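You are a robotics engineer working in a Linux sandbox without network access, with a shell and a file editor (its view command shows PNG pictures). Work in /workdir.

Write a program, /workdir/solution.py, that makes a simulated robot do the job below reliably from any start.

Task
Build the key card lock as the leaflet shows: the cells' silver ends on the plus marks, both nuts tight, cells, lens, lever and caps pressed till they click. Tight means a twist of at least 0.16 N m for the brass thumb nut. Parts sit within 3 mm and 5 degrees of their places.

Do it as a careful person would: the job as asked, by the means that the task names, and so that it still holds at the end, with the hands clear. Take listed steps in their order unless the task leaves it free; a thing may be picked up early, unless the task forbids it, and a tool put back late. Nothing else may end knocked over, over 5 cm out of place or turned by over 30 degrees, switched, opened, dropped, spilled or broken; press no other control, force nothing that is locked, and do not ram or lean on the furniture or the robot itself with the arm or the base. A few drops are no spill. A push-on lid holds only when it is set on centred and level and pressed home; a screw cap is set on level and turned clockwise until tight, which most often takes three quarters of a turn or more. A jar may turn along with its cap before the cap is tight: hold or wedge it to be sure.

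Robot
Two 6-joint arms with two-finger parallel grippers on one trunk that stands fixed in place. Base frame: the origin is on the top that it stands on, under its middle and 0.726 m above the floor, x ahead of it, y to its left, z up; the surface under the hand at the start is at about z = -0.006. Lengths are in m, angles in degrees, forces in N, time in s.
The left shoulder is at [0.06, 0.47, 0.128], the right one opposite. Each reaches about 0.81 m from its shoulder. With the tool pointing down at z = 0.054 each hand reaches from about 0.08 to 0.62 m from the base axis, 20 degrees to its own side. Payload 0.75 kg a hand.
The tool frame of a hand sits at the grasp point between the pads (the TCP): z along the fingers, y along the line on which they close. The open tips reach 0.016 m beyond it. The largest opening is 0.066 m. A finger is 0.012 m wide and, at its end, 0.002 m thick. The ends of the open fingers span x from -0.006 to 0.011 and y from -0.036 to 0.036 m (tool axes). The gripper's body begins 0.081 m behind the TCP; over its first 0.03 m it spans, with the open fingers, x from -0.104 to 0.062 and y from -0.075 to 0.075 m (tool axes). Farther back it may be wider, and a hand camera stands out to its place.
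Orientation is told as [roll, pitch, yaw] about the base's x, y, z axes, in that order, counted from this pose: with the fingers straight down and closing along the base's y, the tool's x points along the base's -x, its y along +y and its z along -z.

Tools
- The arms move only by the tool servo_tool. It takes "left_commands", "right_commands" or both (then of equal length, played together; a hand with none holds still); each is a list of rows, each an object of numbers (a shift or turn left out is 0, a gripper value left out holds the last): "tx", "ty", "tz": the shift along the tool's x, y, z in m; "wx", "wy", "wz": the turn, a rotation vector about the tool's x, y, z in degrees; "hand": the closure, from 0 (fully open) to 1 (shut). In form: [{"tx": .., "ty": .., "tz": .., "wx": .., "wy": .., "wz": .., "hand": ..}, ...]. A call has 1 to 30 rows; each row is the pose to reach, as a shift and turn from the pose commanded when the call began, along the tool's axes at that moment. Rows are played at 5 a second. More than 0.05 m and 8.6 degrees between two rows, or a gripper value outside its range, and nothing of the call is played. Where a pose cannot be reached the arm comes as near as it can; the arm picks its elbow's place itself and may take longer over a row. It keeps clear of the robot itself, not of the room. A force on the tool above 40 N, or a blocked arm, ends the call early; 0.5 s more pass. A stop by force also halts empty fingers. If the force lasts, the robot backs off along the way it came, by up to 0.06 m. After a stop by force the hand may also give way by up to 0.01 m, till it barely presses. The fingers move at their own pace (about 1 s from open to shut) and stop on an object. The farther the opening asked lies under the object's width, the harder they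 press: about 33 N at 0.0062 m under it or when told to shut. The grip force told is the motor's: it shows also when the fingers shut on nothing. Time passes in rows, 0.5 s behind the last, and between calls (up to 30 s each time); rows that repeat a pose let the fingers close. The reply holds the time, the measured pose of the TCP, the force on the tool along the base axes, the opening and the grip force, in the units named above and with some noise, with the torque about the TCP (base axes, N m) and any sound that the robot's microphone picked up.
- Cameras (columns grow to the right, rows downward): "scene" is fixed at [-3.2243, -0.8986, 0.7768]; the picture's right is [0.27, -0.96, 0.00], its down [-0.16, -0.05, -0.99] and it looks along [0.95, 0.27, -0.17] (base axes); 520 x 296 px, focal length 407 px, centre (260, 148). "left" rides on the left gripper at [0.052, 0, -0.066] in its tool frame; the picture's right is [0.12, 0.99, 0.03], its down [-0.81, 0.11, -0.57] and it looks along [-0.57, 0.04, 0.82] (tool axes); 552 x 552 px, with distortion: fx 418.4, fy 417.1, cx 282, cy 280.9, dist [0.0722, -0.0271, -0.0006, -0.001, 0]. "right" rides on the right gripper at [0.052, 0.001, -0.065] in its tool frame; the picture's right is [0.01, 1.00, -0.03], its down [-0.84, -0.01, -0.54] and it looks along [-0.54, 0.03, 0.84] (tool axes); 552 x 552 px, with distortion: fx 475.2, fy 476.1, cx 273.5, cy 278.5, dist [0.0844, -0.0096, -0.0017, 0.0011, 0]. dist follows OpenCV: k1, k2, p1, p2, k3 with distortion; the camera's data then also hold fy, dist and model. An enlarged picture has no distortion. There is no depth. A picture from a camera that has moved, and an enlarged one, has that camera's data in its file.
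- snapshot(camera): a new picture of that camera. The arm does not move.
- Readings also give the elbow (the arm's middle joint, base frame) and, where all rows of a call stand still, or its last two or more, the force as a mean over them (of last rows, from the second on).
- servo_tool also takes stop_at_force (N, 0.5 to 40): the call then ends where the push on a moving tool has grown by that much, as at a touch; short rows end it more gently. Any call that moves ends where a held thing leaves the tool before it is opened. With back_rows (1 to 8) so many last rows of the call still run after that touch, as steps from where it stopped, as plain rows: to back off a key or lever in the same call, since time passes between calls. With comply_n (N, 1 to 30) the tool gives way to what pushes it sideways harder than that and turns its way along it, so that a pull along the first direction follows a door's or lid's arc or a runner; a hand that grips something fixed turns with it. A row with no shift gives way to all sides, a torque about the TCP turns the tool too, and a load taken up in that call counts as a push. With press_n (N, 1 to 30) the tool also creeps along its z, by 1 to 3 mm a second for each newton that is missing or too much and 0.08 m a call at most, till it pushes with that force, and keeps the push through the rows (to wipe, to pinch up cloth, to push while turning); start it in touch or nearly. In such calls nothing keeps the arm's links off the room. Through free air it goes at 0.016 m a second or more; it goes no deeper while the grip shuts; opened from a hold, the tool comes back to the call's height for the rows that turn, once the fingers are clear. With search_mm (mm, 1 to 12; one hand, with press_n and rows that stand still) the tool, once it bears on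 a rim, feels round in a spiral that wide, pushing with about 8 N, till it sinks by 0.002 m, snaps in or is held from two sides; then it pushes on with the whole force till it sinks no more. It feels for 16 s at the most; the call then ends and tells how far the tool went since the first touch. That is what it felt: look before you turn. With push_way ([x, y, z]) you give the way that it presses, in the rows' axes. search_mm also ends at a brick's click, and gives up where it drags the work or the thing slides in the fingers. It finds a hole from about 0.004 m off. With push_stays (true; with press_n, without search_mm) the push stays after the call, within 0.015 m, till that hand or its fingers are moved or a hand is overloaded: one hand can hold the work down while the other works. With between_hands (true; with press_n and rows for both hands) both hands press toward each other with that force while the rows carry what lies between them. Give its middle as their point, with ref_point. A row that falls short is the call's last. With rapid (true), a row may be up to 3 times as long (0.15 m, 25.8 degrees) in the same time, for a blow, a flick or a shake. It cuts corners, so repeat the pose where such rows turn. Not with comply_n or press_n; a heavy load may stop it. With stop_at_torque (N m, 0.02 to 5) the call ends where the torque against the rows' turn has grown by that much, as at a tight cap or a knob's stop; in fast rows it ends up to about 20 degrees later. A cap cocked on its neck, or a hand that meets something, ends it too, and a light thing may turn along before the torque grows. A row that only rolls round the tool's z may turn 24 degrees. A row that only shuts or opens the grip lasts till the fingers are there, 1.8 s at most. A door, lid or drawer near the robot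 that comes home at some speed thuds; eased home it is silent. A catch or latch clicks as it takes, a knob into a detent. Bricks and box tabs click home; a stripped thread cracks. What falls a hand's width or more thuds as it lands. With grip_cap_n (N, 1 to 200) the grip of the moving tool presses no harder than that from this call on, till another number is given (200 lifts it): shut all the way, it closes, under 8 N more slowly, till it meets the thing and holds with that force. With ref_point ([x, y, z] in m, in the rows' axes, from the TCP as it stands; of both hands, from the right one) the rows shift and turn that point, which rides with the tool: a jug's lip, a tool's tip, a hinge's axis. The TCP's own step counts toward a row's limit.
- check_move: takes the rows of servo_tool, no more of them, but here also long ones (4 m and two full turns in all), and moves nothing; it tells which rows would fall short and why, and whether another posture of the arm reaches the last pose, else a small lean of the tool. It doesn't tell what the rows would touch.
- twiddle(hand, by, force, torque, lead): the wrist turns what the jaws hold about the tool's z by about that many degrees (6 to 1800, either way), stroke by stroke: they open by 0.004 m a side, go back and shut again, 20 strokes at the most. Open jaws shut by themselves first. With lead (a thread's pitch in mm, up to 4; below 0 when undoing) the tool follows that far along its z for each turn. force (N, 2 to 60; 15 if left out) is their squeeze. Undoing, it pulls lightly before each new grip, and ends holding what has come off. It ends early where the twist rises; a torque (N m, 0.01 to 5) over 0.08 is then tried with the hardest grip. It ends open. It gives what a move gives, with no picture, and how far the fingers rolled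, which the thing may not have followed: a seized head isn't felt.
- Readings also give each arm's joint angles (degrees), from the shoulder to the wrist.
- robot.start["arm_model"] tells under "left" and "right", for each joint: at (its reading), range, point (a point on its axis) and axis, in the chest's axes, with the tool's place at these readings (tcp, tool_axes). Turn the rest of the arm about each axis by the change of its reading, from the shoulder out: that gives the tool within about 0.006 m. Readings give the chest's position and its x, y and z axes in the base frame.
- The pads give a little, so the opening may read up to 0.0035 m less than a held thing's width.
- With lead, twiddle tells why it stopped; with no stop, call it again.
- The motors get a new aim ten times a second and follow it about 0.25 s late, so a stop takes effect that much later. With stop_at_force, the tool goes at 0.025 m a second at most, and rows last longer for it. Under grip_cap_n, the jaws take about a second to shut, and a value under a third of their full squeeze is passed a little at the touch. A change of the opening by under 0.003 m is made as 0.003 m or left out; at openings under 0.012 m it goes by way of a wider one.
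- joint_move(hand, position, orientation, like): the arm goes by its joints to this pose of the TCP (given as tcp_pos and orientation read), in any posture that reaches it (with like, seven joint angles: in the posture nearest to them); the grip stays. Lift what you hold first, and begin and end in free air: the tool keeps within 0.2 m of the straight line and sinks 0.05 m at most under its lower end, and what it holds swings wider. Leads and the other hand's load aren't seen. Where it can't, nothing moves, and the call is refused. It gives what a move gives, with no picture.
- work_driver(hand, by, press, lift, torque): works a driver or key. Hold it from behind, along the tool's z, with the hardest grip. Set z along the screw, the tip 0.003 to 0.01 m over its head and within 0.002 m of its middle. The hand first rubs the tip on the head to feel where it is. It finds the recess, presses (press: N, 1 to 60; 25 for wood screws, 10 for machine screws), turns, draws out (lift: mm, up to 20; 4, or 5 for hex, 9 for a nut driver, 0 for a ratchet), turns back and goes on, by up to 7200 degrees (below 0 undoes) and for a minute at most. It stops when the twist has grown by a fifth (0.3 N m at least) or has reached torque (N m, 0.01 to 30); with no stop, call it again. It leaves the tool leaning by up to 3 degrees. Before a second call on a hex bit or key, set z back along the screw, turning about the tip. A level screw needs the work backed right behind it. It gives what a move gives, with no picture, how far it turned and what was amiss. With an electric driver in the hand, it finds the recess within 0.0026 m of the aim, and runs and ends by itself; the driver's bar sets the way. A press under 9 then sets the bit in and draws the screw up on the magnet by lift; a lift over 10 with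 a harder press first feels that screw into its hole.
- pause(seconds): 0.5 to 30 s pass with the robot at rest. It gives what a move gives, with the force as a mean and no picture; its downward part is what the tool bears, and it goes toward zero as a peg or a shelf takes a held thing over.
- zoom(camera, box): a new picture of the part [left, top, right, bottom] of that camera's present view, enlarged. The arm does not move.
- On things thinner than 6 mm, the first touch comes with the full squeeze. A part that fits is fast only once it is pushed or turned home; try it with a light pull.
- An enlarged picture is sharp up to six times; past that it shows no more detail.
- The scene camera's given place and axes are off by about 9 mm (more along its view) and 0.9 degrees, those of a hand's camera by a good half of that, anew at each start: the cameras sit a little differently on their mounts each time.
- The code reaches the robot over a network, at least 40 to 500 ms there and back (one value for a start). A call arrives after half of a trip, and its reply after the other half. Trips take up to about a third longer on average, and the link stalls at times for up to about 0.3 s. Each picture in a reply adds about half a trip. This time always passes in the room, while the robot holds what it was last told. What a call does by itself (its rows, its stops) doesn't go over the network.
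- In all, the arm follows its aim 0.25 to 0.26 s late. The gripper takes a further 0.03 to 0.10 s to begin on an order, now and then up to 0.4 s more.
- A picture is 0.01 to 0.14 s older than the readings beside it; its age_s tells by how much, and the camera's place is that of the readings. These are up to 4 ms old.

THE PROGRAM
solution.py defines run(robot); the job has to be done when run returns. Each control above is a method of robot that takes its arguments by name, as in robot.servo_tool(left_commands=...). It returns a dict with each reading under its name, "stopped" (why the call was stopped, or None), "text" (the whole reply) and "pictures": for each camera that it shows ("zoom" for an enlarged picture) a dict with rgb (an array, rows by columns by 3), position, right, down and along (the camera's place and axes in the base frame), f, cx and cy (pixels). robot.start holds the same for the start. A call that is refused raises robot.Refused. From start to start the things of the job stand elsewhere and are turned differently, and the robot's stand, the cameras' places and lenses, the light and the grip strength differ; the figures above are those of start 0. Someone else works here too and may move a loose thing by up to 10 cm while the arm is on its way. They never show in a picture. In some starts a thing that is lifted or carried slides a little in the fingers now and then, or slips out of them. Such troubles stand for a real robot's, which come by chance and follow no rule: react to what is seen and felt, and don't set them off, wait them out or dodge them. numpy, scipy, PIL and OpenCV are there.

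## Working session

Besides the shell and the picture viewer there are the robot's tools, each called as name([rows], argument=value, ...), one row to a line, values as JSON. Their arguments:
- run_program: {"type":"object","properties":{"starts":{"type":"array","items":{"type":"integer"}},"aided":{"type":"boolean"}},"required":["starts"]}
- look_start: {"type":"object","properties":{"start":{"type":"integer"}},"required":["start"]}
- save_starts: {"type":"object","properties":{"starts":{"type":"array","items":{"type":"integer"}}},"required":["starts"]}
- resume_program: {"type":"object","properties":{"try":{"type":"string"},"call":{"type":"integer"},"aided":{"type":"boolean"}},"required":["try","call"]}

Start 0 reads:
clock: 0.0
left_tcp_pos: [0.337, 0.2477, 0.2767]
left_orientation: [0.3, 0.7, -0.1]
left_ft_force: [-0.1, -0.3, -0.8]
left_ft_torque: [0.03, 0.01, 0.01]
left_finger_gap: 0.066
left_gripper_force: 0.0
left_joint angles: [38.6, 0.3, 0.0, 80.3, 0.2, 100.0, 38.5]
left_elbow: [0.108, 0.432, 0.4279]
right_tcp_pos: [0.351, -0.0513, 0.2314]
right_orientation: [-0.6, 0.4, 0.0]
right_ft_force: [-0.3, 0.4, 0.8]
right_ft_torque: [-0.02, 0.03, -0.04]
right_finger_gap: 0.066
right_gripper_force: 0.0
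right_joint angles: [55.2, 37.8, 0.0, 32.3, 0.0, 110.7, 55.2]
right_elbow: [0.1919, -0.281, 0.3292]
chest position: [-0.0002, 0.0001, 0.1279]
chest axes: [[1.0, -0.0005, 0.0], [0.0005, 1.0, 0.0], [0.0, 0.0, 1.0]]
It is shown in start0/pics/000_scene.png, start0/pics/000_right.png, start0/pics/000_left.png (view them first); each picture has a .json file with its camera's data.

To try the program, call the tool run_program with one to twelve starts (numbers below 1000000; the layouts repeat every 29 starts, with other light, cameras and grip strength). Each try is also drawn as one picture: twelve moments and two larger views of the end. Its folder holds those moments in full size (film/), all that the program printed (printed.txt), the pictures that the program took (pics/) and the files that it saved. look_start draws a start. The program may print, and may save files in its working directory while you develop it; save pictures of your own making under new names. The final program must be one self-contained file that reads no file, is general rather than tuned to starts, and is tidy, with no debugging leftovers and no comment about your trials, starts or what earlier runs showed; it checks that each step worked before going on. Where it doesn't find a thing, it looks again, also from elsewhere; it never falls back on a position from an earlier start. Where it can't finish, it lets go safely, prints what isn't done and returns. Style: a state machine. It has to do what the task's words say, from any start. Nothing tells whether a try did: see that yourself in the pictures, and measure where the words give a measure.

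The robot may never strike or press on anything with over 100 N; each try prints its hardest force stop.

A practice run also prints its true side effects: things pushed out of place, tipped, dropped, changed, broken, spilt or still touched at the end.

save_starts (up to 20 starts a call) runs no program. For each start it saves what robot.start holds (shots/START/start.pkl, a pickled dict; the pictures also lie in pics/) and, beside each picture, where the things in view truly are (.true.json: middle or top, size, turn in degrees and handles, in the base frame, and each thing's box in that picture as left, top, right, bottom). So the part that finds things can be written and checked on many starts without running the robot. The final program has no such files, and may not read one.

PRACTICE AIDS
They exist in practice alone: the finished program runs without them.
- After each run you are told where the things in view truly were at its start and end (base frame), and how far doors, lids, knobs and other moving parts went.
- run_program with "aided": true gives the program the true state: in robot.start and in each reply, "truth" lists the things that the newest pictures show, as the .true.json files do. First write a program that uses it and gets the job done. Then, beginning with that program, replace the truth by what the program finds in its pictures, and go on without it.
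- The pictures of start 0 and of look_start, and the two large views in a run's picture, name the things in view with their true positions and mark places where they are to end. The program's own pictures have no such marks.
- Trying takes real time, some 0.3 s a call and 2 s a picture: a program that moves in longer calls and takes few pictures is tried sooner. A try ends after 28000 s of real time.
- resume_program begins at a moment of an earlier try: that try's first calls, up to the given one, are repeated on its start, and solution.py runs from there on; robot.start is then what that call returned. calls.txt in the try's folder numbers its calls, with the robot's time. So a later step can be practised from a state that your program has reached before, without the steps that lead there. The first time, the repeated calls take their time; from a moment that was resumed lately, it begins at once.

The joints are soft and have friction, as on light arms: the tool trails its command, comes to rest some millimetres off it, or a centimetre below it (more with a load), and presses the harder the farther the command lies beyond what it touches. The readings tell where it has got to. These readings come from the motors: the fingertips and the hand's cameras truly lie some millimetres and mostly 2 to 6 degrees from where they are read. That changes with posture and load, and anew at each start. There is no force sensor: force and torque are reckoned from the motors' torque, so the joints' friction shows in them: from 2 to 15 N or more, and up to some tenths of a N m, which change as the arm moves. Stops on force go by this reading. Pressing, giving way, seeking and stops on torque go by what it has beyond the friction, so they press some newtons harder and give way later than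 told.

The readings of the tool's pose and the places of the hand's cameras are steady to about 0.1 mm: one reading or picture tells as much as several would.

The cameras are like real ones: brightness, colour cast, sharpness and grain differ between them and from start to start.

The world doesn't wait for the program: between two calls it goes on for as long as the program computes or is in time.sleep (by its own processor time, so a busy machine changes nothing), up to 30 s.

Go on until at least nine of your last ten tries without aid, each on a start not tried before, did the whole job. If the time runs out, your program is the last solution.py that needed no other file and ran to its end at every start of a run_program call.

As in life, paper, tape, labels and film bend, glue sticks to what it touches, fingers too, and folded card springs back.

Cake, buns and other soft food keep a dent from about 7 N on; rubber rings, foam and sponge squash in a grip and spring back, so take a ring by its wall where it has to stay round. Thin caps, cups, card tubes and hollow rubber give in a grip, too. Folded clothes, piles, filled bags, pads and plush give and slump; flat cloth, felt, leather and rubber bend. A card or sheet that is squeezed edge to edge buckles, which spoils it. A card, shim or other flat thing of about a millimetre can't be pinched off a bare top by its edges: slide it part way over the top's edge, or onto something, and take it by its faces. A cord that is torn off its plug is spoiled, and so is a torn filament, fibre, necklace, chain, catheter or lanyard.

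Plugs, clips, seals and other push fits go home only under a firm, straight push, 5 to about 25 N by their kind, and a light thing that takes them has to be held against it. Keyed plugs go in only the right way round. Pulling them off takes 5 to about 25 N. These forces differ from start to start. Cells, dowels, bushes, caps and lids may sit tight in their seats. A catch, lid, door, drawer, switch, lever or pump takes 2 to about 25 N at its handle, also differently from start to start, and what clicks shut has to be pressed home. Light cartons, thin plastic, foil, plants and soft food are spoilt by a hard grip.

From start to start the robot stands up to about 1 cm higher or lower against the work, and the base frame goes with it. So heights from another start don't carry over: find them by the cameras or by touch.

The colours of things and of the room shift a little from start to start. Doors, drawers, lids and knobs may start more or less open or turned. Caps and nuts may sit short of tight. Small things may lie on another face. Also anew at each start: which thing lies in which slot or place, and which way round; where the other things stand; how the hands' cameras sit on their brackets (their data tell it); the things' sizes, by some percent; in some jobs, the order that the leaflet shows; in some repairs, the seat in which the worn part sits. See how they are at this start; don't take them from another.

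```bash
cd /workdir && ls -laR . | head -50 && for f in start0/pics/*.json; do echo $f; cat $f; echo; done; nproc; free -g; python3 -c "import sys,numpy,scipy,cv2,PIL;print(sys.version,numpy.__version__,scipy.__version__,cv2.__version__,PIL.__version__)"
```

```text
.:
total 16
drwxr-xr-x  4 agent agent 4096 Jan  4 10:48 .
drwxr-xr-x 22 root  root  4096 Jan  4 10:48 ..
drwxr-xr-x  2 agent agent 4096 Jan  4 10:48 pics
drwxr-xr-x  3 agent agent 4096 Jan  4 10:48 start0

./pics:
total 8
drwxr-xr-x 2 agent agent 4096 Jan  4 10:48 .
drwxr-xr-x 4 agent agent 4096 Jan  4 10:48 ..

./start0:
total 12
drwxr-xr-x 3 agent agent 4096 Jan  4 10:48 .
drwxr-xr-x 4 agent agent 4096 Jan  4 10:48 ..
drwxr-xr-x 2 agent agent 4096 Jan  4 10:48 pics

./start0/pics:
total 1032
drwxr-xr-x 2 agent agent   4096 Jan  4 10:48 .
drwxr-xr-x 3 agent agent   4096 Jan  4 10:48 ..
-rw-r--r-- 1 agent agent    278 Jan  1  1970 000_left.json
-rw-r--r-- 1 agent agent 386650 Jan  1  1970 000_left.png
-rw-r--r-- 1 agent agent    278 Jan  1  1970 000_right.json
-rw-r--r-- 1 agent agent 411956 Jan  1  1970 000_right.png
-rw-r--r-- 1 agent agent    200 Jan  1  1970 000_scene.json
-rw-r--r-- 1 agent agent 233363 Jan  1  1970 000_scene.png
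start0/pics/000_left.json
{"position": [0.2859, 0.2462, 0.3435], "right": [-0.1147, 0.9931, -0.0259], "down": [0.8204, 0.1094, 0.5612], "along": [0.5602, 0.0431, -0.8273], "f": 418.4, "cx": 282.0, "cy": 280.9, "fy": 417.1, "dist": [0.0722, -0.0271, -0.0006, -0.001, 0], "model": "radial", "age_s": 0.039}
start0/pics/000_right.json
{"position": [0.3012, -0.0493, 0.2973], "right": [-0.0079, 0.9997, 0.0206], "down": [0.8429, -0.0044, 0.538], "along": [0.5379, 0.0216, -0.8428], "f": 475.2, "cx": 273.5, "cy": 278.5, "fy": 476.1, "dist": [0.0844, -0.0096, -0.0017, 0.0011, 0], "model": "radial", "age_s": 0.031}
start0/pics/000_scene.json
{"position": [-3.2243, -0.8986, 0.7768], "right": [0.2714, -0.9625, 0.0], "down": [-0.1625, -0.0458, -0.9857], "along": [0.9486, 0.2675, -0.1688], "f": 406.6, "cx": 260.0, "cy": 148.0, "age_s": 0.075}
2
               total        used        free      shared  buff/cache   available
Mem:               3           0           3           0           0           3
Swap:              0           0           0
3.13.15 (main, Aug  5 2026, 12:25:43) [GCC 15.3.0] 2.3.5 1.16.1 4.12.0 12.3.0
```

View /workdir/start0/pics/000_scene.png

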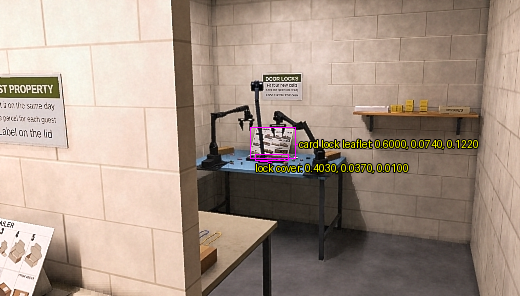

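View /workdir/start0/pics/000_right.png

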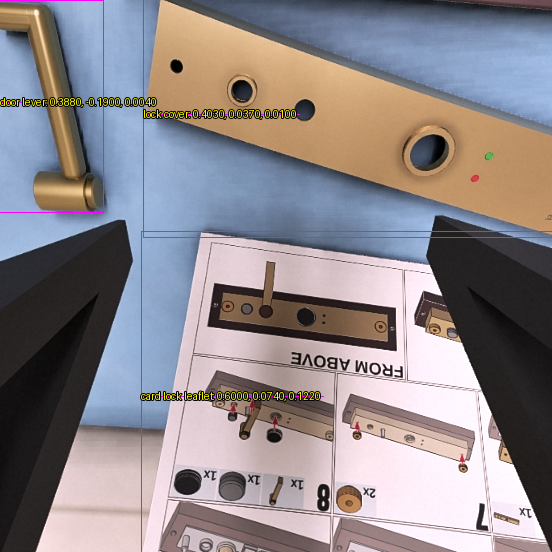

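View /workdir/start0/pics/000_left.png

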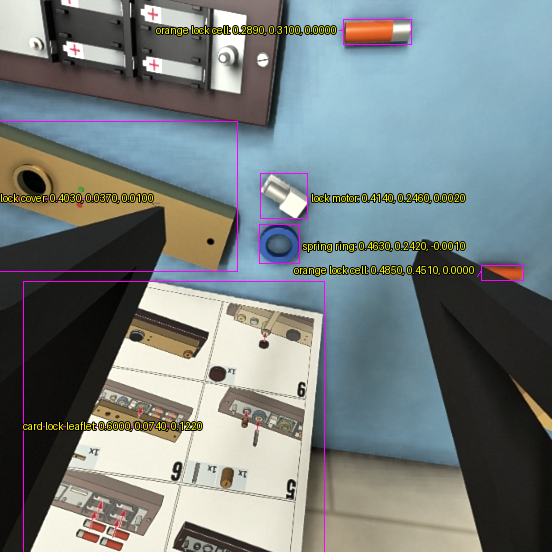

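save_starts(starts=[0,1,2,3,4,5,6,7,8,9,10,11,12,13,14,15,16,17,18,19])

```text
shots/0: start.pkl, pics/000_scene.true.json, pics/000_right.true.json, pics/000_left.true.json
shots/1: start.pkl, pics/000_scene.true.json, pics/000_right.true.json, pics/000_left.true.json
shots/2: start.pkl, pics/000_scene.true.json, pics/000_right.true.json, pics/000_left.true.json
shots/3: start.pkl, pics/000_scene.true.json, pics/000_right.true.json, pics/000_left.true.json
shots/4: start.pkl, pics/000_scene.true.json, pics/000_right.true.json, pics/000_left.true.json
shots/5: start.pkl, pics/000_scene.true.json, pics/000_right.true.json, pics/000_left.true.json
shots/6: start.pkl, pics/000_scene.true.json, pics/000_right.true.json, pics/000_left.true.json
shots/7: start.pkl, pics/000_scene.true.json, pics/000_right.true.json, pics/000_left.true.json
shots/8: start.pkl, pics/000_scene.true.json, pics/000_right.true.json, pics/000_left.true.json
shots/9: start.pkl, pics/000_scene.true.json, pics/000_right.true.json, pics/000_left.true.json
shots/10: start.pkl, pics/000_scene.true.json, pics/000_right.true.json, pics/000_left.true.json
shots/11: start.pkl, pics/000_scene.true.json, pics/000_right.true.json, pics/000_left.true.json
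shots/12: start.pkl, pics/000_scene.true.json, pics/000_right.true.json, pics/000_left.true.json
shots/13: start.pkl, pics/000_scene.true.json, pics/000_right.true.json, pics/000_left.true.json
shots/14: start.pkl, pics/000_scene.true.json, pics/000_right.true.json, pics/000_left.true.json
shots/15: start.pkl, pics/000_scene.true.json, pics/000_right.true.json, pics/000_left.true.json
shots/16: start.pkl, pics/000_scene.true.json, pics/000_right.true.json, pics/000_left.true.json
shots/17: start.pkl, pics/000_scene.true.json, pics/000_right.true.json, pics/000_left.true.json
shots/18: start.pkl, pics/000_scene.true.json, pics/000_right.true.json, pics/000_left.true.json
shots/19: start.pkl, pics/000_scene.true.json, pics/000_right.true.json, pics/000_left.true.json
```

look_start(start=1)

```text
clock: 0.0
left_tcp_pos: [0.3589, 0.3375, 0.2545]
left_orientation: [0.3, 0.4, 0.0]
left_ft_force: [-0.8, 0.5, 1.1]
left_ft_torque: [0.0, 0.02, 0.01]
left_finger_gap: 0.066
left_gripper_force: 0.1
left_joint angles: [23.9, -5.7, 0.0, 91.5, -0.1, 94.7, 23.8]
left_elbow: [0.0869, 0.4579, 0.4323]
right_tcp_pos: [0.3529, -0.0384, 0.2307]
right_orientation: [-0.8, 0.5, 0.0]
right_ft_force: [1.5, 0.3, 0.9]
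right_ft_torque: [-0.06, 0.0, 0.01]
right_finger_gap: 0.066
right_gripper_force: 0.0
right_joint angles: [55.9, 47.3, 0.0, 14.3, 0.0, 119.4, 55.8]
right_elbow: [0.206, -0.254, 0.288]
chest position: [-0.0001, 0.0, 0.128]
chest axes: [[1.0, 0.0001, 0.0], [-0.0001, 1.0, 0.0], [0.0, 0.0, 1.0]]
head pan, tilt: [4.5, 61.5]
pictures: runs/002_start1/pics/000_scene.png, runs/002_start1/pics/000_right.png, runs/002_start1/pics/000_left.png
```

```bash
cd /workdir && ls -R shots/0 runs; for f in shots/0/pics/*.true.json; do echo $f; cat $f; echo; done; python3 -c "
import pickle
s=pickle.load(open('shots/0/start.pkl','rb'))
for k,v in s.items():
    if k=='pictures':
        for c,p in v.items(): print(c,{a:(b.shape if hasattr(b,'shape') else b) for a,b in p.items()})
    else: print(k,repr(v))
"
```

```text
runs:
002_start1

runs/002_start1:
pics

runs/002_start1/pics:
000_left.json
000_left.png
000_right.json
000_right.png
000_scene.json
000_scene.png

shots/0:
pics
start.pkl

shots/0/pics:
000_left.json
000_left.png
000_left.true.json
000_right.json
000_right.png
000_right.true.json
000_scene.json
000_scene.png
000_scene.true.json
shots/0/pics/000_left.true.json
{"time_s": 0.0, "things": [{"name": "lock motor", "centre": [0.414, 0.246, 0.002], "size": [0.019, 0.039, 0.018], "yaw": 148.0, "tilt": 0, "foot_top_z": [-0.006, 0.011], "box": [260, 173, 307, 218]}, {"name": "spring ring", "centre": [0.463, 0.242, -0.001], "size": [0.037, 0.037, 0.01], "yaw": -95.0, "tilt": 0, "foot_top_z": [-0.006, 0.004], "box": [259, 224, 299, 263]}, {"name": "lock cover", "centre": [0.403, 0.037, 0.01], "size": [0.329, 0.056, 0.032], "yaw": -109.0, "tilt": 0, "foot_top_z": [-0.006, 0.026], "box": [-4, 121, 237, 271]}, {"name": "orange lock cell", "centre": [0.485, 0.451, 0.0], "size": [0.047, 0.013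, 0.013], "yaw": -90.0, "tilt": 0, "foot_top_z": [-0.006, 0.006], "box": [481, 265, 523, 280]}, {"name": "orange lock cell", "centre": [0.289, 0.31, 0.0], "size": [0.047, 0.013, 0.013], "yaw": 93.0, "tilt": 0, "foot_top_z": [-0.006, 0.006], "box": [343, 19, 411, 44]}, {"name": "door lever", "centre": [0.388, -0.19, 0.004], "size": [0.026, 0.12, 0.036], "yaw": 177.0, "tilt": 90, "foot_top_z": [-0.011, 0.02]}, {"name": "card lock leaflet", "centre": [0.6, 0.074, 0.122], "size": [0.406, 0.186, 0.257], "yaw": -100.0, "tilt": 0, "foot_top_z": [-0.006, 0.25], "box": [23, 281, 324, 567]}]}
shots/0/pics/000_right.true.json
{"time_s": 0.0, "things": [{"name": "lock motor", "centre": [0.414, 0.246, 0.002], "size": [0.019, 0.039, 0.018], "yaw": 148.0, "tilt": 0, "foot_top_z": [-0.006, 0.011]}, {"name": "spring ring", "centre": [0.463, 0.242, -0.001], "size": [0.037, 0.037, 0.01], "yaw": -95.0, "tilt": 0, "foot_top_z": [-0.006, 0.004]}, {"name": "lock cover", "centre": [0.403, 0.037, 0.01], "size": [0.329, 0.056, 0.032], "yaw": -109.0, "tilt": 0, "foot_top_z": [-0.006, 0.026], "box": [143, -11, 563, 237]}, {"name": "orange lock cell", "centre": [0.485, 0.451, 0.0], "size": [0.047, 0.013, 0.013], "yaw": -90.0, "tilt": 0, "foot_top_z": [-0.006, 0.006]}, {"name": "orange lock cell", "centre": [0.289, 0.31, 0.0], "size": [0.047, 0.013, 0.013], "yaw": 93.0, "tilt": 0, "foot_top_z": [-0.006, 0.006]}, {"name": "door lever", "centre": [0.388, -0.19, 0.004], "size": [0.026, 0.12, 0.036], "yaw": 177.0, "tilt": 90, "foot_top_z": [-0.011, 0.02], "box": [-13, 0, 103, 212]}, {"name": "card lock leaflet", "centre": [0.6, 0.074, 0.122], "size": [0.406, 0.186, 0.257], "yaw": -100.0, "tilt": 0, "foot_top_z": [-0.006, 0.25], "box": [141, 231, 557, 566]}]}
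shots/0/pics/000_scene.true.json
{"time_s": 0.0, "things": [{"name": "lock motor", "centre": [0.414, 0.246, 0.002], "size": [0.019, 0.039, 0.018], "yaw": 148.0, "tilt": 0, "foot_top_z": [-0.006, 0.011]}, {"name": "spring ring", "centre": [0.463, 0.242, -0.001], "size": [0.037, 0.037, 0.01], "yaw": -95.0, "tilt": 0, "foot_top_z": [-0.006, 0.004]}, {"name": "lock cover", "centre": [0.403, 0.037, 0.01], "size": [0.329, 0.056, 0.032], "yaw": -109.0, "tilt": 0, "foot_top_z": [-0.006, 0.026], "box": [255, 154, 288, 160]}, {"name": "orange lock cell", "centre": [0.485, 0.451, 0.0], "size": [0.047, 0.013, 0.013], "yaw": -90.0, "tilt": 0, "foot_top_z": [-0.006, 0.006]}, {"name": "orange lock cell", "centre": [0.289, 0.31, 0.0], "size": [0.047, 0.013, 0.013], "yaw": 93.0, "tilt": 0, "foot_top_z": [-0.006, 0.006]}, {"name": "door lever", "centre": [0.388, -0.19, 0.004], "size": [0.026, 0.12, 0.036], "yaw": 177.0, "tilt": 90, "foot_top_z": [-0.011, 0.02]}, {"name": "card lock leaflet", "centre": [0.6, 0.074, 0.122], "size": [0.406, 0.186, 0.257], "yaw": -100.0, "tilt": 0, "foot_top_z": [-0.006, 0.25], "box": [250, 127, 295, 158]}]}
stopped None
text 'clock: 0.0\nleft_tcp_pos: [0.337, 0.2477, 0.2767]\nleft_orientation: [0.3, 0.7, -0.1]\nleft_ft_force: [-0.1, -0.3, -0.8]\nleft_ft_torque: [0.03, 0.01, 0.01]\nleft_finger_gap: 0.066\nleft_gripper_force: 0.0\nleft_joint angles: [38.6, 0.3, 0.0, 80.3, 0.2, 100.0, 38.5]\nleft_elbow: [0.108, 0.432, 0.4279]\nright_tcp_pos: [0.351, -0.0513, 0.2314]\nright_orientation: [-0.6, 0.4, 0.0]\nright_ft_force: [-0.3, 0.4, 0.8]\nright_ft_torque: [-0.02, 0.03, -0.04]\nright_finger_gap: 0.066\nright_gripper_force: 0.0\nright_joint angles: [55.2, 37.8, 0.0, 32.3, 0.0, 110.7, 55.2]\nright_elbow: [0.1919, -0.281, 0.3292]\nchest position: [-0.0002, 0.0001, 0.1279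]\nchest axes: [[1.0, -0.0005, 0.0], [0.0005, 1.0, 0.0], [0.0, 0.0, 1.0]]'
clock 0.0
left_tcp_pos [0.337, 0.2477, 0.2767]
left_orientation [0.3, 0.7, -0.1]
left_ft_force [-0.1, -0.3, -0.8]
left_ft_torque [0.03, 0.01, 0.01]
left_finger_gap 0.066
left_gripper_force 0.0
left_joint angles [38.6, 0.3, 0.0, 80.3, 0.2, 100.0, 38.5]
left_elbow [0.108, 0.432, 0.4279]
right_tcp_pos [0.351, -0.0513, 0.2314]
right_orientation [-0.6, 0.4, 0.0]
right_ft_force [-0.3, 0.4, 0.8]
right_ft_torque [-0.02, 0.03, -0.04]
right_finger_gap 0.066
right_gripper_force 0.0
right_joint angles [55.2, 37.8, 0.0, 32.3, 0.0, 110.7, 55.2]
right_elbow [0.1919, -0.281, 0.3292]
chest position [-0.0002, 0.0001, 0.1279]
chest axes [[1.0, -0.0005, 0.0], [0.0005, 1.0, 0.0], [0.0, 0.0, 1.0]]
scene {'position': (3,), 'right': (3,), 'down': (3,), 'along': (3,), 'f': 406.6, 'cx': 260.0, 'cy': 148.0, 'age_s': 0.075, 'rgb': (296, 520, 3)}
right {'position': (3,), 'right': (3,), 'down': (3,), 'along': (3,), 'f': 475.2, 'cx': 273.5, 'cy': 278.5, 'fy': 476.1, 'dist': (5,), 'model': 'radial', 'age_s': 0.031, 'rgb': (552, 552, 3)}
left {'position': (3,), 'right': (3,), 'down': (3,), 'along': (3,), 'f': 418.4, 'cx': 282.0, 'cy': 280.9, 'fy': 417.1, 'dist': (5,), 'model': 'radial', 'age_s': 0.039, 'rgb': (552, 552, 3)}
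arm_model {'left': {'at': [38.62, 0.34, 0.0, 80.33, 0.22, 100.05, 38.54], 'range': [[-175.0, 175.0], [-104.0, 70.0], [0.0, 0.0], [2.0, 178.0], [-175.0, 175.0], [-105.0, 126.0], [-175.0, 175.0]], 'point': [[0.06, 0.47, -0.048], [0.06, 0.47, 0.0], [0.06, 0.47, 0.0], [0.1079, 0.4317, 0.2997], [0.2621, 0.3085, 0.3321], [0.3392, 0.2469, 0.3483], [0.3379, 0.2474, 0.2436]], 'axis': [[0.0, 0.0, -1.0], [0.6242, 0.7813, 0.0], [0.0, 0.0, 0.0], [0.6242, 0.7813, 0.0], [-0.771, 0.6159, -0.1621], [0.6246, 0.7809, -0.0038], [0.0122, -0.0049, 0.9999]], 'slides': [False, False, False, False, False, False, False], 'tcp': [0.3369, 0.2479, 0.1486], 'tool_axes': [[-0.9999, 0.0012, 0.0114], [0.0013, 1.0, 0.0048], [-0.0114, 0.0049, -0.9999]]}, 'right': {'at': [55.21, 37.77, 0.0, 32.28, 0.04, 110.7, 55.18], 'range': [[-175.0, 175.0], [-104.0, 70.0], [0.0, 0.0], [2.0, 178.0], [-175.0, 175.0], [-105.0, 126.0], [-175.0, 175.0]], 'point': [[0.06, -0.47, -0.048], [0.06, -0.47, 0.0], [0.06, -0.47, 0.0], [0.1917, -0.2804, 0.2007], [0.299, -0.126, 0.2689], [0.3526, -0.0488, 0.303], [0.3518, -0.0499, 0.1983]], 'axis': [[0.0, 0.0, 1.0], [-0.8213, 0.5706, 0.0], [0.0, 0.0, 0.0], [-0.8213, 0.5706, 0.0], [0.5363, 0.772, 0.3412], [-0.8214, 0.5704, 0.0007], [-0.0081, -0.0104, -0.9999]], 'slides': [False, False, False, False, False, False, False], 'tcp': [0.3511, -0.0509, 0.1033], 'tool_axes': [[-1.0, 0.0, 0.0073], [-0.0001, 0.9999, -0.0104], [-0.0073, -0.0104, -0.9999]]}}
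```

View /workdir/runs/002_start1/pics/000_right.png

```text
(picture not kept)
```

View /workdir/runs/002_start1/pics/000_left.png

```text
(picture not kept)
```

View /workdir/runs/002_start1/pics/000_scene.png

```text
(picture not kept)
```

save_starts(starts=[20,21,22,23,24,25,26,27,28,29,30,31,32,33,34,35,36,37,38,39])

```text
shots/20: start.pkl, pics/000_scene.true.json, pics/000_right.true.json, pics/000_left.true.json
shots/21: start.pkl, pics/000_scene.true.json, pics/000_right.true.json, pics/000_left.true.json
shots/22: start.pkl, pics/000_scene.true.json, pics/000_right.true.json, pics/000_left.true.json
shots/23: start.pkl, pics/000_scene.true.json, pics/000_right.true.json, pics/000_left.true.json
shots/24: start.pkl, pics/000_scene.true.json, pics/000_right.true.json, pics/000_left.true.json
shots/25: start.pkl, pics/000_scene.true.json, pics/000_right.true.json, pics/000_left.true.json
shots/26: start.pkl, pics/000_scene.true.json, pics/000_right.true.json, pics/000_left.true.json
shots/27: start.pkl, pics/000_scene.true.json, pics/000_right.true.json, pics/000_left.true.json
shots/28: start.pkl, pics/000_scene.true.json, pics/000_right.true.json, pics/000_left.true.json
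shots/29: start.pkl, pics/000_scene.true.json, pics/000_right.true.json, pics/000_left.true.json
shots/30: start.pkl, pics/000_scene.true.json, pics/000_right.true.json, pics/000_left.true.json
shots/31: start.pkl, pics/000_scene.true.json, pics/000_right.true.json, pics/000_left.true.json
shots/32: start.pkl, pics/000_scene.true.json, pics/000_right.true.json, pics/000_left.true.json
shots/33: start.pkl, pics/000_scene.true.json, pics/000_right.true.json, pics/000_left.true.json
shots/34: start.pkl, pics/000_scene.true.json, pics/000_right.true.json, pics/000_left.true.json
shots/35: start.pkl, pics/000_scene.true.json, pics/000_right.true.json, pics/000_left.true.json
shots/36: start.pkl, pics/000_scene.true.json, pics/000_right.true.json, pics/000_left.true.json
shots/37: start.pkl, pics/000_scene.true.json, pics/000_right.true.json, pics/000_left.true.json
shots/38: start.pkl, pics/000_scene.true.json, pics/000_right.true.json, pics/000_left.true.json
shots/39: start.pkl, pics/000_scene.true.json, pics/000_right.true.json, pics/000_left.true.json
```

```bash
cd /workdir && mkdir -p dev view && cat > dev/overview.py <<'E'
import pickle,json,numpy as np,cv2
ims=[]
for i in range(40):
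    s=pickle.load(open(f'shots/{i}/start.pkl','rb'))
    p=s['pictures']
    t=json.load(open(f'shots/{i}/pics/000_scene.true.json'))['things']
    print(i,list(p),np.round(p['scene']['position'],2),p['scene']['f'],p['scene']['rgb'].shape,p['left']['rgb'].shape,p['left']['f'],p['right']['f'],s['left_tcp_pos'],s['right_tcp_pos'],len(t),[k for k in s if 'head' in k], s['arm_model']['left']['point'][1], s['arm_model']['right']['point'][1])
    im=cv2.resize(p['scene']['rgb'],(390,222))
    cv2.putText(im,str(i),(5,20),0,0.7,(255,255,0),2)
    ims.append(im)
for k in range(2):
    g=np.vstack([np.hstack(ims[k*20+r*4:k*20+r*4+4]) for r in range(5)])
    cv2.imwrite(f'view/ov{k}.png',g[...,::-1])
E
python3 dev/overview.py
```

```text
0 ['scene', 'right', 'left'] [-3.22 -0.9   0.78] 406.6 (296, 520, 3) (552, 552, 3) 418.4 475.2 [0.337, 0.2477, 0.2767] [0.351, -0.0513, 0.2314] 7 [] [0.06, 0.47, 0.0] [0.06, -0.47, 0.0]
1 ['scene', 'right', 'left'] [-0.09  0.01  0.64] 203.9 (296, 520, 3) (552, 552, 3) 379.2 445.2 [0.3589, 0.3375, 0.2545] [0.3529, -0.0384, 0.2307] 16 ['head pan, tilt'] [0.06, 0.47, 0.0] [0.06, -0.47, 0.0]
2 ['scene', 'right', 'left'] [-0.23 -1.45  1.55] 406.6 (296, 520, 3) (552, 552, 3) 457.9 465.5 [0.3073, 0.339, 0.3114] [0.29, -0.016, 0.2359] 13 [] [0.06, 0.47, 0.0] [0.06, -0.47, 0.0]
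3 ['scene', 'right', 'left'] [-0.1  -0.01  0.63] 196.9 (296, 520, 3) (552, 552, 3) 419.3 474.8 [0.3963, 0.4694, 0.2643] [0.3607, -0.3536, 0.2689] 16 ['head pan, tilt'] [0.06, 0.47, 0.0] [0.06, -0.47, 0.0]
4 ['scene', 'right', 'left'] [-0.09 -0.01  0.64] 198.7 (296, 520, 3) (552, 552, 3) 406.2 416.5 [0.3299, 0.1307, 0.2708] [0.3063, -0.1779, 0.2376] 16 ['head pan, tilt'] [0.06, 0.47, 0.0] [0.06, -0.47, 0.0]
5 ['scene', 'right', 'left'] [-0.09 -0.    0.64] 214.5 (296, 520, 3) (552, 552, 3) 409.4 392.4 [0.3023, 0.3631, 0.2939] [0.3958, -0.4702, 0.2046] 16 ['head pan, tilt'] [0.06, 0.47, 0.0] [0.06, -0.47, 0.0]
6 ['scene', 'right', 'left'] [-0.09  0.    0.64] 227.9 (296, 520, 3) (552, 552, 3) 462.6 417.3 [0.3502, 0.0561, 0.2387] [0.3919, -0.342, 0.241] 16 ['head pan, tilt'] [0.06, 0.47, 0.0] [0.06, -0.47, 0.0]
7 ['scene', 'right', 'left'] [-0.09  0.01  0.64] 195.1 (296, 520, 3) (552, 552, 3) 412.0 412.4 [0.2509, 0.3662, 0.3666] [0.3955, -0.4703, 0.2039] 16 ['head pan, tilt'] [0.06, 0.47, 0.0] [0.06, -0.47, 0.0]
8 ['scene', 'right', 'left'] [-0.09  0.01  0.64] 235.4 (296, 520, 3) (552, 552, 3) 404.3 464.7 [0.3091, 0.2831, 0.286] [0.3495, -0.0592, 0.2302] 16 ['head pan, tilt'] [0.06, 0.47, 0.0] [0.06, -0.47, 0.0]
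9 ['scene', 'right', 'left'] [-0.08  0.01  0.65] 188.9 (296, 520, 3) (552, 552, 3) 385.5 481.3 [0.3482, 0.0684, 0.2285] [0.3066, -0.1778, 0.2647] 16 ['head pan, tilt'] [0.06, 0.47, 0.0] [0.06, -0.47, 0.0]
10 ['scene', 'right', 'left'] [-0.09  0.01  0.64] 211.8 (296, 520, 3) (552, 552, 3) 412.3 398.0 [0.3539, 0.2236, 0.2339] [0.327, -0.1359, 0.233] 16 ['head pan, tilt'] [0.06, 0.47, 0.0] [0.06, -0.47, 0.0]
11 ['scene', 'right', 'left'] [-0.09  0.02  0.64] 206.6 (296, 520, 3) (552, 552, 3) 433.9 432.2 [0.2754, 0.315, 0.3539] [0.3952, -0.4696, 0.2043] 16 ['head pan, tilt'] [0.06, 0.47, 0.0] [0.06, -0.47, 0.0]
12 ['scene', 'right', 'left'] [-0.09  0.01  0.64] 241.0 (296, 520, 3) (552, 552, 3) 443.7 437.0 [0.3624, 0.2858, 0.2328] [0.2903, -0.0101, 0.2286] 16 ['head pan, tilt'] [0.06, 0.47, 0.0] [0.06, -0.47, 0.0]
13 ['scene', 'right', 'left'] [-0.09  0.01  0.64] 225.5 (296, 520, 3) (552, 552, 3) 430.8 391.9 [0.308, 0.175, 0.2598] [0.2799, -0.0765, 0.2836] 16 ['head pan, tilt'] [0.06, 0.47, 0.0] [0.06, -0.47, 0.0]
14 ['scene', 'right', 'left'] [-0.09 -0.    0.64] 218.6 (296, 520, 3) (552, 552, 3) 495.3 436.9 [0.2672, 0.3225, 0.3617] [0.29, -0.0158, 0.2323] 16 ['head pan, tilt'] [0.06, 0.47, 0.0] [0.06, -0.47, 0.0]
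15 ['scene', 'right', 'left'] [-2.6  -1.36  1.42] 406.6 (296, 520, 3) (552, 552, 3) 506.1 487.4 [0.3379, 0.2475, 0.2682] [0.2899, -0.014, 0.2384] 6 [] [0.06, 0.47, 0.0] [0.06, -0.47, 0.0]
16 ['scene', 'right', 'left'] [-0.08  0.01  0.65] 193.2 (296, 520, 3) (552, 552, 3) 441.7 431.9 [0.3469, 0.0738, 0.2347] [0.2868, -0.2089, 0.2881] 16 ['head pan, tilt'] [0.06, 0.47, 0.0] [0.06, -0.47, 0.0]
17 ['scene', 'right', 'left'] [-0.08 -0.    0.64] 208.6 (296, 520, 3) (552, 552, 3) 425.3 463.4 [0.3466, 0.0757, 0.2327] [0.3858, -0.2948, 0.2349] 16 ['head pan, tilt'] [0.06, 0.47, 0.0] [0.06, -0.47, 0.0]
18 ['scene', 'right', 'left'] [-0.09  0.    0.64] 193.3 (296, 520, 3) (552, 552, 3) 393.8 428.5 [0.3571, 0.2188, 0.2398] [0.2867, -0.0447, 0.2748] 16 ['head pan, tilt'] [0.06, 0.47, 0.0] [0.06, -0.47, 0.0]
19 ['scene', 'right', 'left'] [-0.1  -0.03  0.64] 227.4 (296, 520, 3) (552, 552, 3) 433.1 469.2 [0.3969, 0.4694, 0.2928] [0.3318, -0.4514, 0.2979] 16 ['head pan, tilt'] [0.06, 0.47, 0.0] [0.06, -0.47, 0.0]
20 ['scene', 'right', 'left'] [-0.09 -0.01  0.64] 181.5 (296, 520, 3) (552, 552, 3) 417.5 408.6 [0.329, 0.133, 0.2731] [0.3369, -0.109, 0.2396] 16 ['head pan, tilt'] [0.06, 0.47, 0.0] [0.06, -0.47, 0.0]
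21 ['scene', 'right', 'left'] [-0.09  0.    0.64] 234.2 (296, 520, 3) (552, 552, 3) 483.6 412.8 [0.3139, 0.2764, 0.2641] [0.2895, -0.0251, 0.2632] 16 ['head pan, tilt'] [0.06, 0.47, 0.0] [0.06, -0.47, 0.0]
22 ['scene', 'right', 'left'] [-0.1  -0.03  0.64] 203.0 (296, 520, 3) (552, 552, 3) 381.3 447.9 [0.3952, 0.4705, 0.2044] [0.2855, -0.3064, 0.3538] 16 ['head pan, tilt'] [0.06, 0.47, 0.0] [0.06, -0.47, 0.0]
23 ['scene', 'right', 'left'] [-2.94 -1.32  0.68] 406.6 (296, 520, 3) (552, 552, 3) 388.9 474.6 [0.344, 0.085, 0.2363] [0.3273, -0.1371, 0.2821] 7 [] [0.06, 0.47, 0.0] [0.06, -0.47, 0.0]
24 ['scene', 'right', 'left'] [-0.09 -0.01  0.64] 223.0 (296, 520, 3) (552, 552, 3) 489.6 424.2 [0.3967, 0.471, 0.2987] [0.2871, -0.4353, 0.3013] 16 ['head pan, tilt'] [0.06, 0.47, 0.0] [0.06, -0.47, 0.0]
25 ['scene', 'right', 'left'] [-2.36 -1.58  1.56] 406.6 (296, 520, 3) (552, 552, 3) 443.9 418.5 [0.3509, 0.0539, 0.236] [0.3165, -0.2739, 0.282] 13 [] [0.06, 0.47, 0.0] [0.06, -0.47, 0.0]
26 ['scene', 'right', 'left'] [-0.08  0.01  0.65] 188.2 (296, 520, 3) (552, 552, 3) 432.6 415.4 [0.3318, 0.2548, 0.2403] [0.3471, -0.0709, 0.2379] 16 ['head pan, tilt'] [0.06, 0.47, 0.0] [0.06, -0.47, 0.0]
27 ['scene', 'right', 'left'] [-0.08  0.01  0.64] 216.0 (296, 520, 3) (552, 552, 3) 440.7 433.9 [0.2925, 0.3945, 0.2711] [0.3955, -0.4695, 0.2043] 16 ['head pan, tilt'] [0.06, 0.47, 0.0] [0.06, -0.47, 0.0]
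28 ['scene', 'right', 'left'] [-3.41 -0.33  0.64] 406.6 (296, 520, 3) (552, 552, 3) 428.5 453.6 [0.328, 0.2604, 0.2313] [0.3453, -0.0787, 0.23] 8 [] [0.06, 0.47, 0.0] [0.06, -0.47, 0.0]
29 ['scene', 'right', 'left'] [-0.09  0.01  0.64] 213.9 (296, 520, 3) (552, 552, 3) 428.9 463.1 [0.3608, 0.2619, 0.2326] [0.3503, -0.0552, 0.2312] 16 ['head pan, tilt'] [0.06, 0.47, 0.0] [0.06, -0.47, 0.0]
30 ['scene', 'right', 'left'] [-0.09  0.    0.64] 208.4 (296, 520, 3) (552, 552, 3) 441.3 476.3 [0.3085, 0.2834, 0.3202] [0.3488, -0.0642, 0.231] 16 ['head pan, tilt'] [0.06, 0.47, 0.0] [0.06, -0.47, 0.0]
31 ['scene', 'right', 'left'] [-0.09  0.01  0.64] 198.2 (296, 520, 3) (552, 552, 3) 447.4 419.7 [0.2933, 0.3468, 0.3334] [0.3951, -0.4702, 0.204] 16 ['head pan, tilt'] [0.06, 0.47, 0.0] [0.06, -0.47, 0.0]
32 ['scene', 'right', 'left'] [-0.09 -0.01  0.63] 217.3 (296, 520, 3) (552, 552, 3) 445.2 407.2 [0.2887, 0.0335, 0.2378] [0.3142, -0.277, 0.3192] 16 ['head pan, tilt'] [0.06, 0.47, 0.0] [0.06, -0.47, 0.0]
33 ['scene', 'right', 'left'] [-0.09 -0.01  0.64] 176.9 (296, 520, 3) (552, 552, 3) 473.2 456.9 [0.3159, 0.1613, 0.2373] [0.3191, -0.1538, 0.2374] 16 ['head pan, tilt'] [0.06, 0.47, 0.0] [0.06, -0.47, 0.0]
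34 ['scene', 'right', 'left'] [-0.24 -1.62  1.21] 406.6 (296, 520, 3) (552, 552, 3) 491.3 481.3 [0.3276, 0.4754, 0.2677] [0.3957, -0.4701, 0.2045] 9 [] [0.06, 0.47, 0.0] [0.06, -0.47, 0.0]
35 ['scene', 'right', 'left'] [-2.8  -1.03  1.57] 406.6 (296, 520, 3) (552, 552, 3) 450.2 493.1 [0.3518, 0.0466, 0.2388] [0.3294, -0.2589, 0.2749] 9 [] [0.06, 0.47, 0.0] [0.06, -0.47, 0.0]
36 ['scene', 'right', 'left'] [-0.88 -1.31  1.52] 406.6 (296, 520, 3) (552, 552, 3) 395.7 492.3 [0.3777, 0.396, 0.2409] [0.3949, -0.4706, 0.2036] 11 [] [0.06, 0.47, 0.0] [0.06, -0.47, 0.0]
37 ['scene', 'right', 'left'] [-0.09  0.01  0.64] 203.3 (296, 520, 3) (552, 552, 3) 392.1 482.1 [0.3628, 0.287, 0.2331] [0.3515, -0.0455, 0.23] 16 ['head pan, tilt'] [0.06, 0.47, 0.0] [0.06, -0.47, 0.0]
38 ['scene', 'right', 'left'] [-0.08 -0.01  0.65] 203.4 (296, 520, 3) (552, 552, 3) 485.9 398.6 [0.3355, 0.1152, 0.2296] [0.3556, -0.2205, 0.2309] 16 ['head pan, tilt'] [0.06, 0.47, 0.0] [0.06, -0.47, 0.0]
39 ['scene', 'right', 'left'] [-2.44 -1.25  1.42] 406.6 (296, 520, 3) (552, 552, 3) 409.2 428.0 [0.353, 0.2253, 0.2339] [0.3253, -0.1412, 0.2814] 10 [] [0.06, 0.47, 0.0] [0.06, -0.47, 0.0]
```

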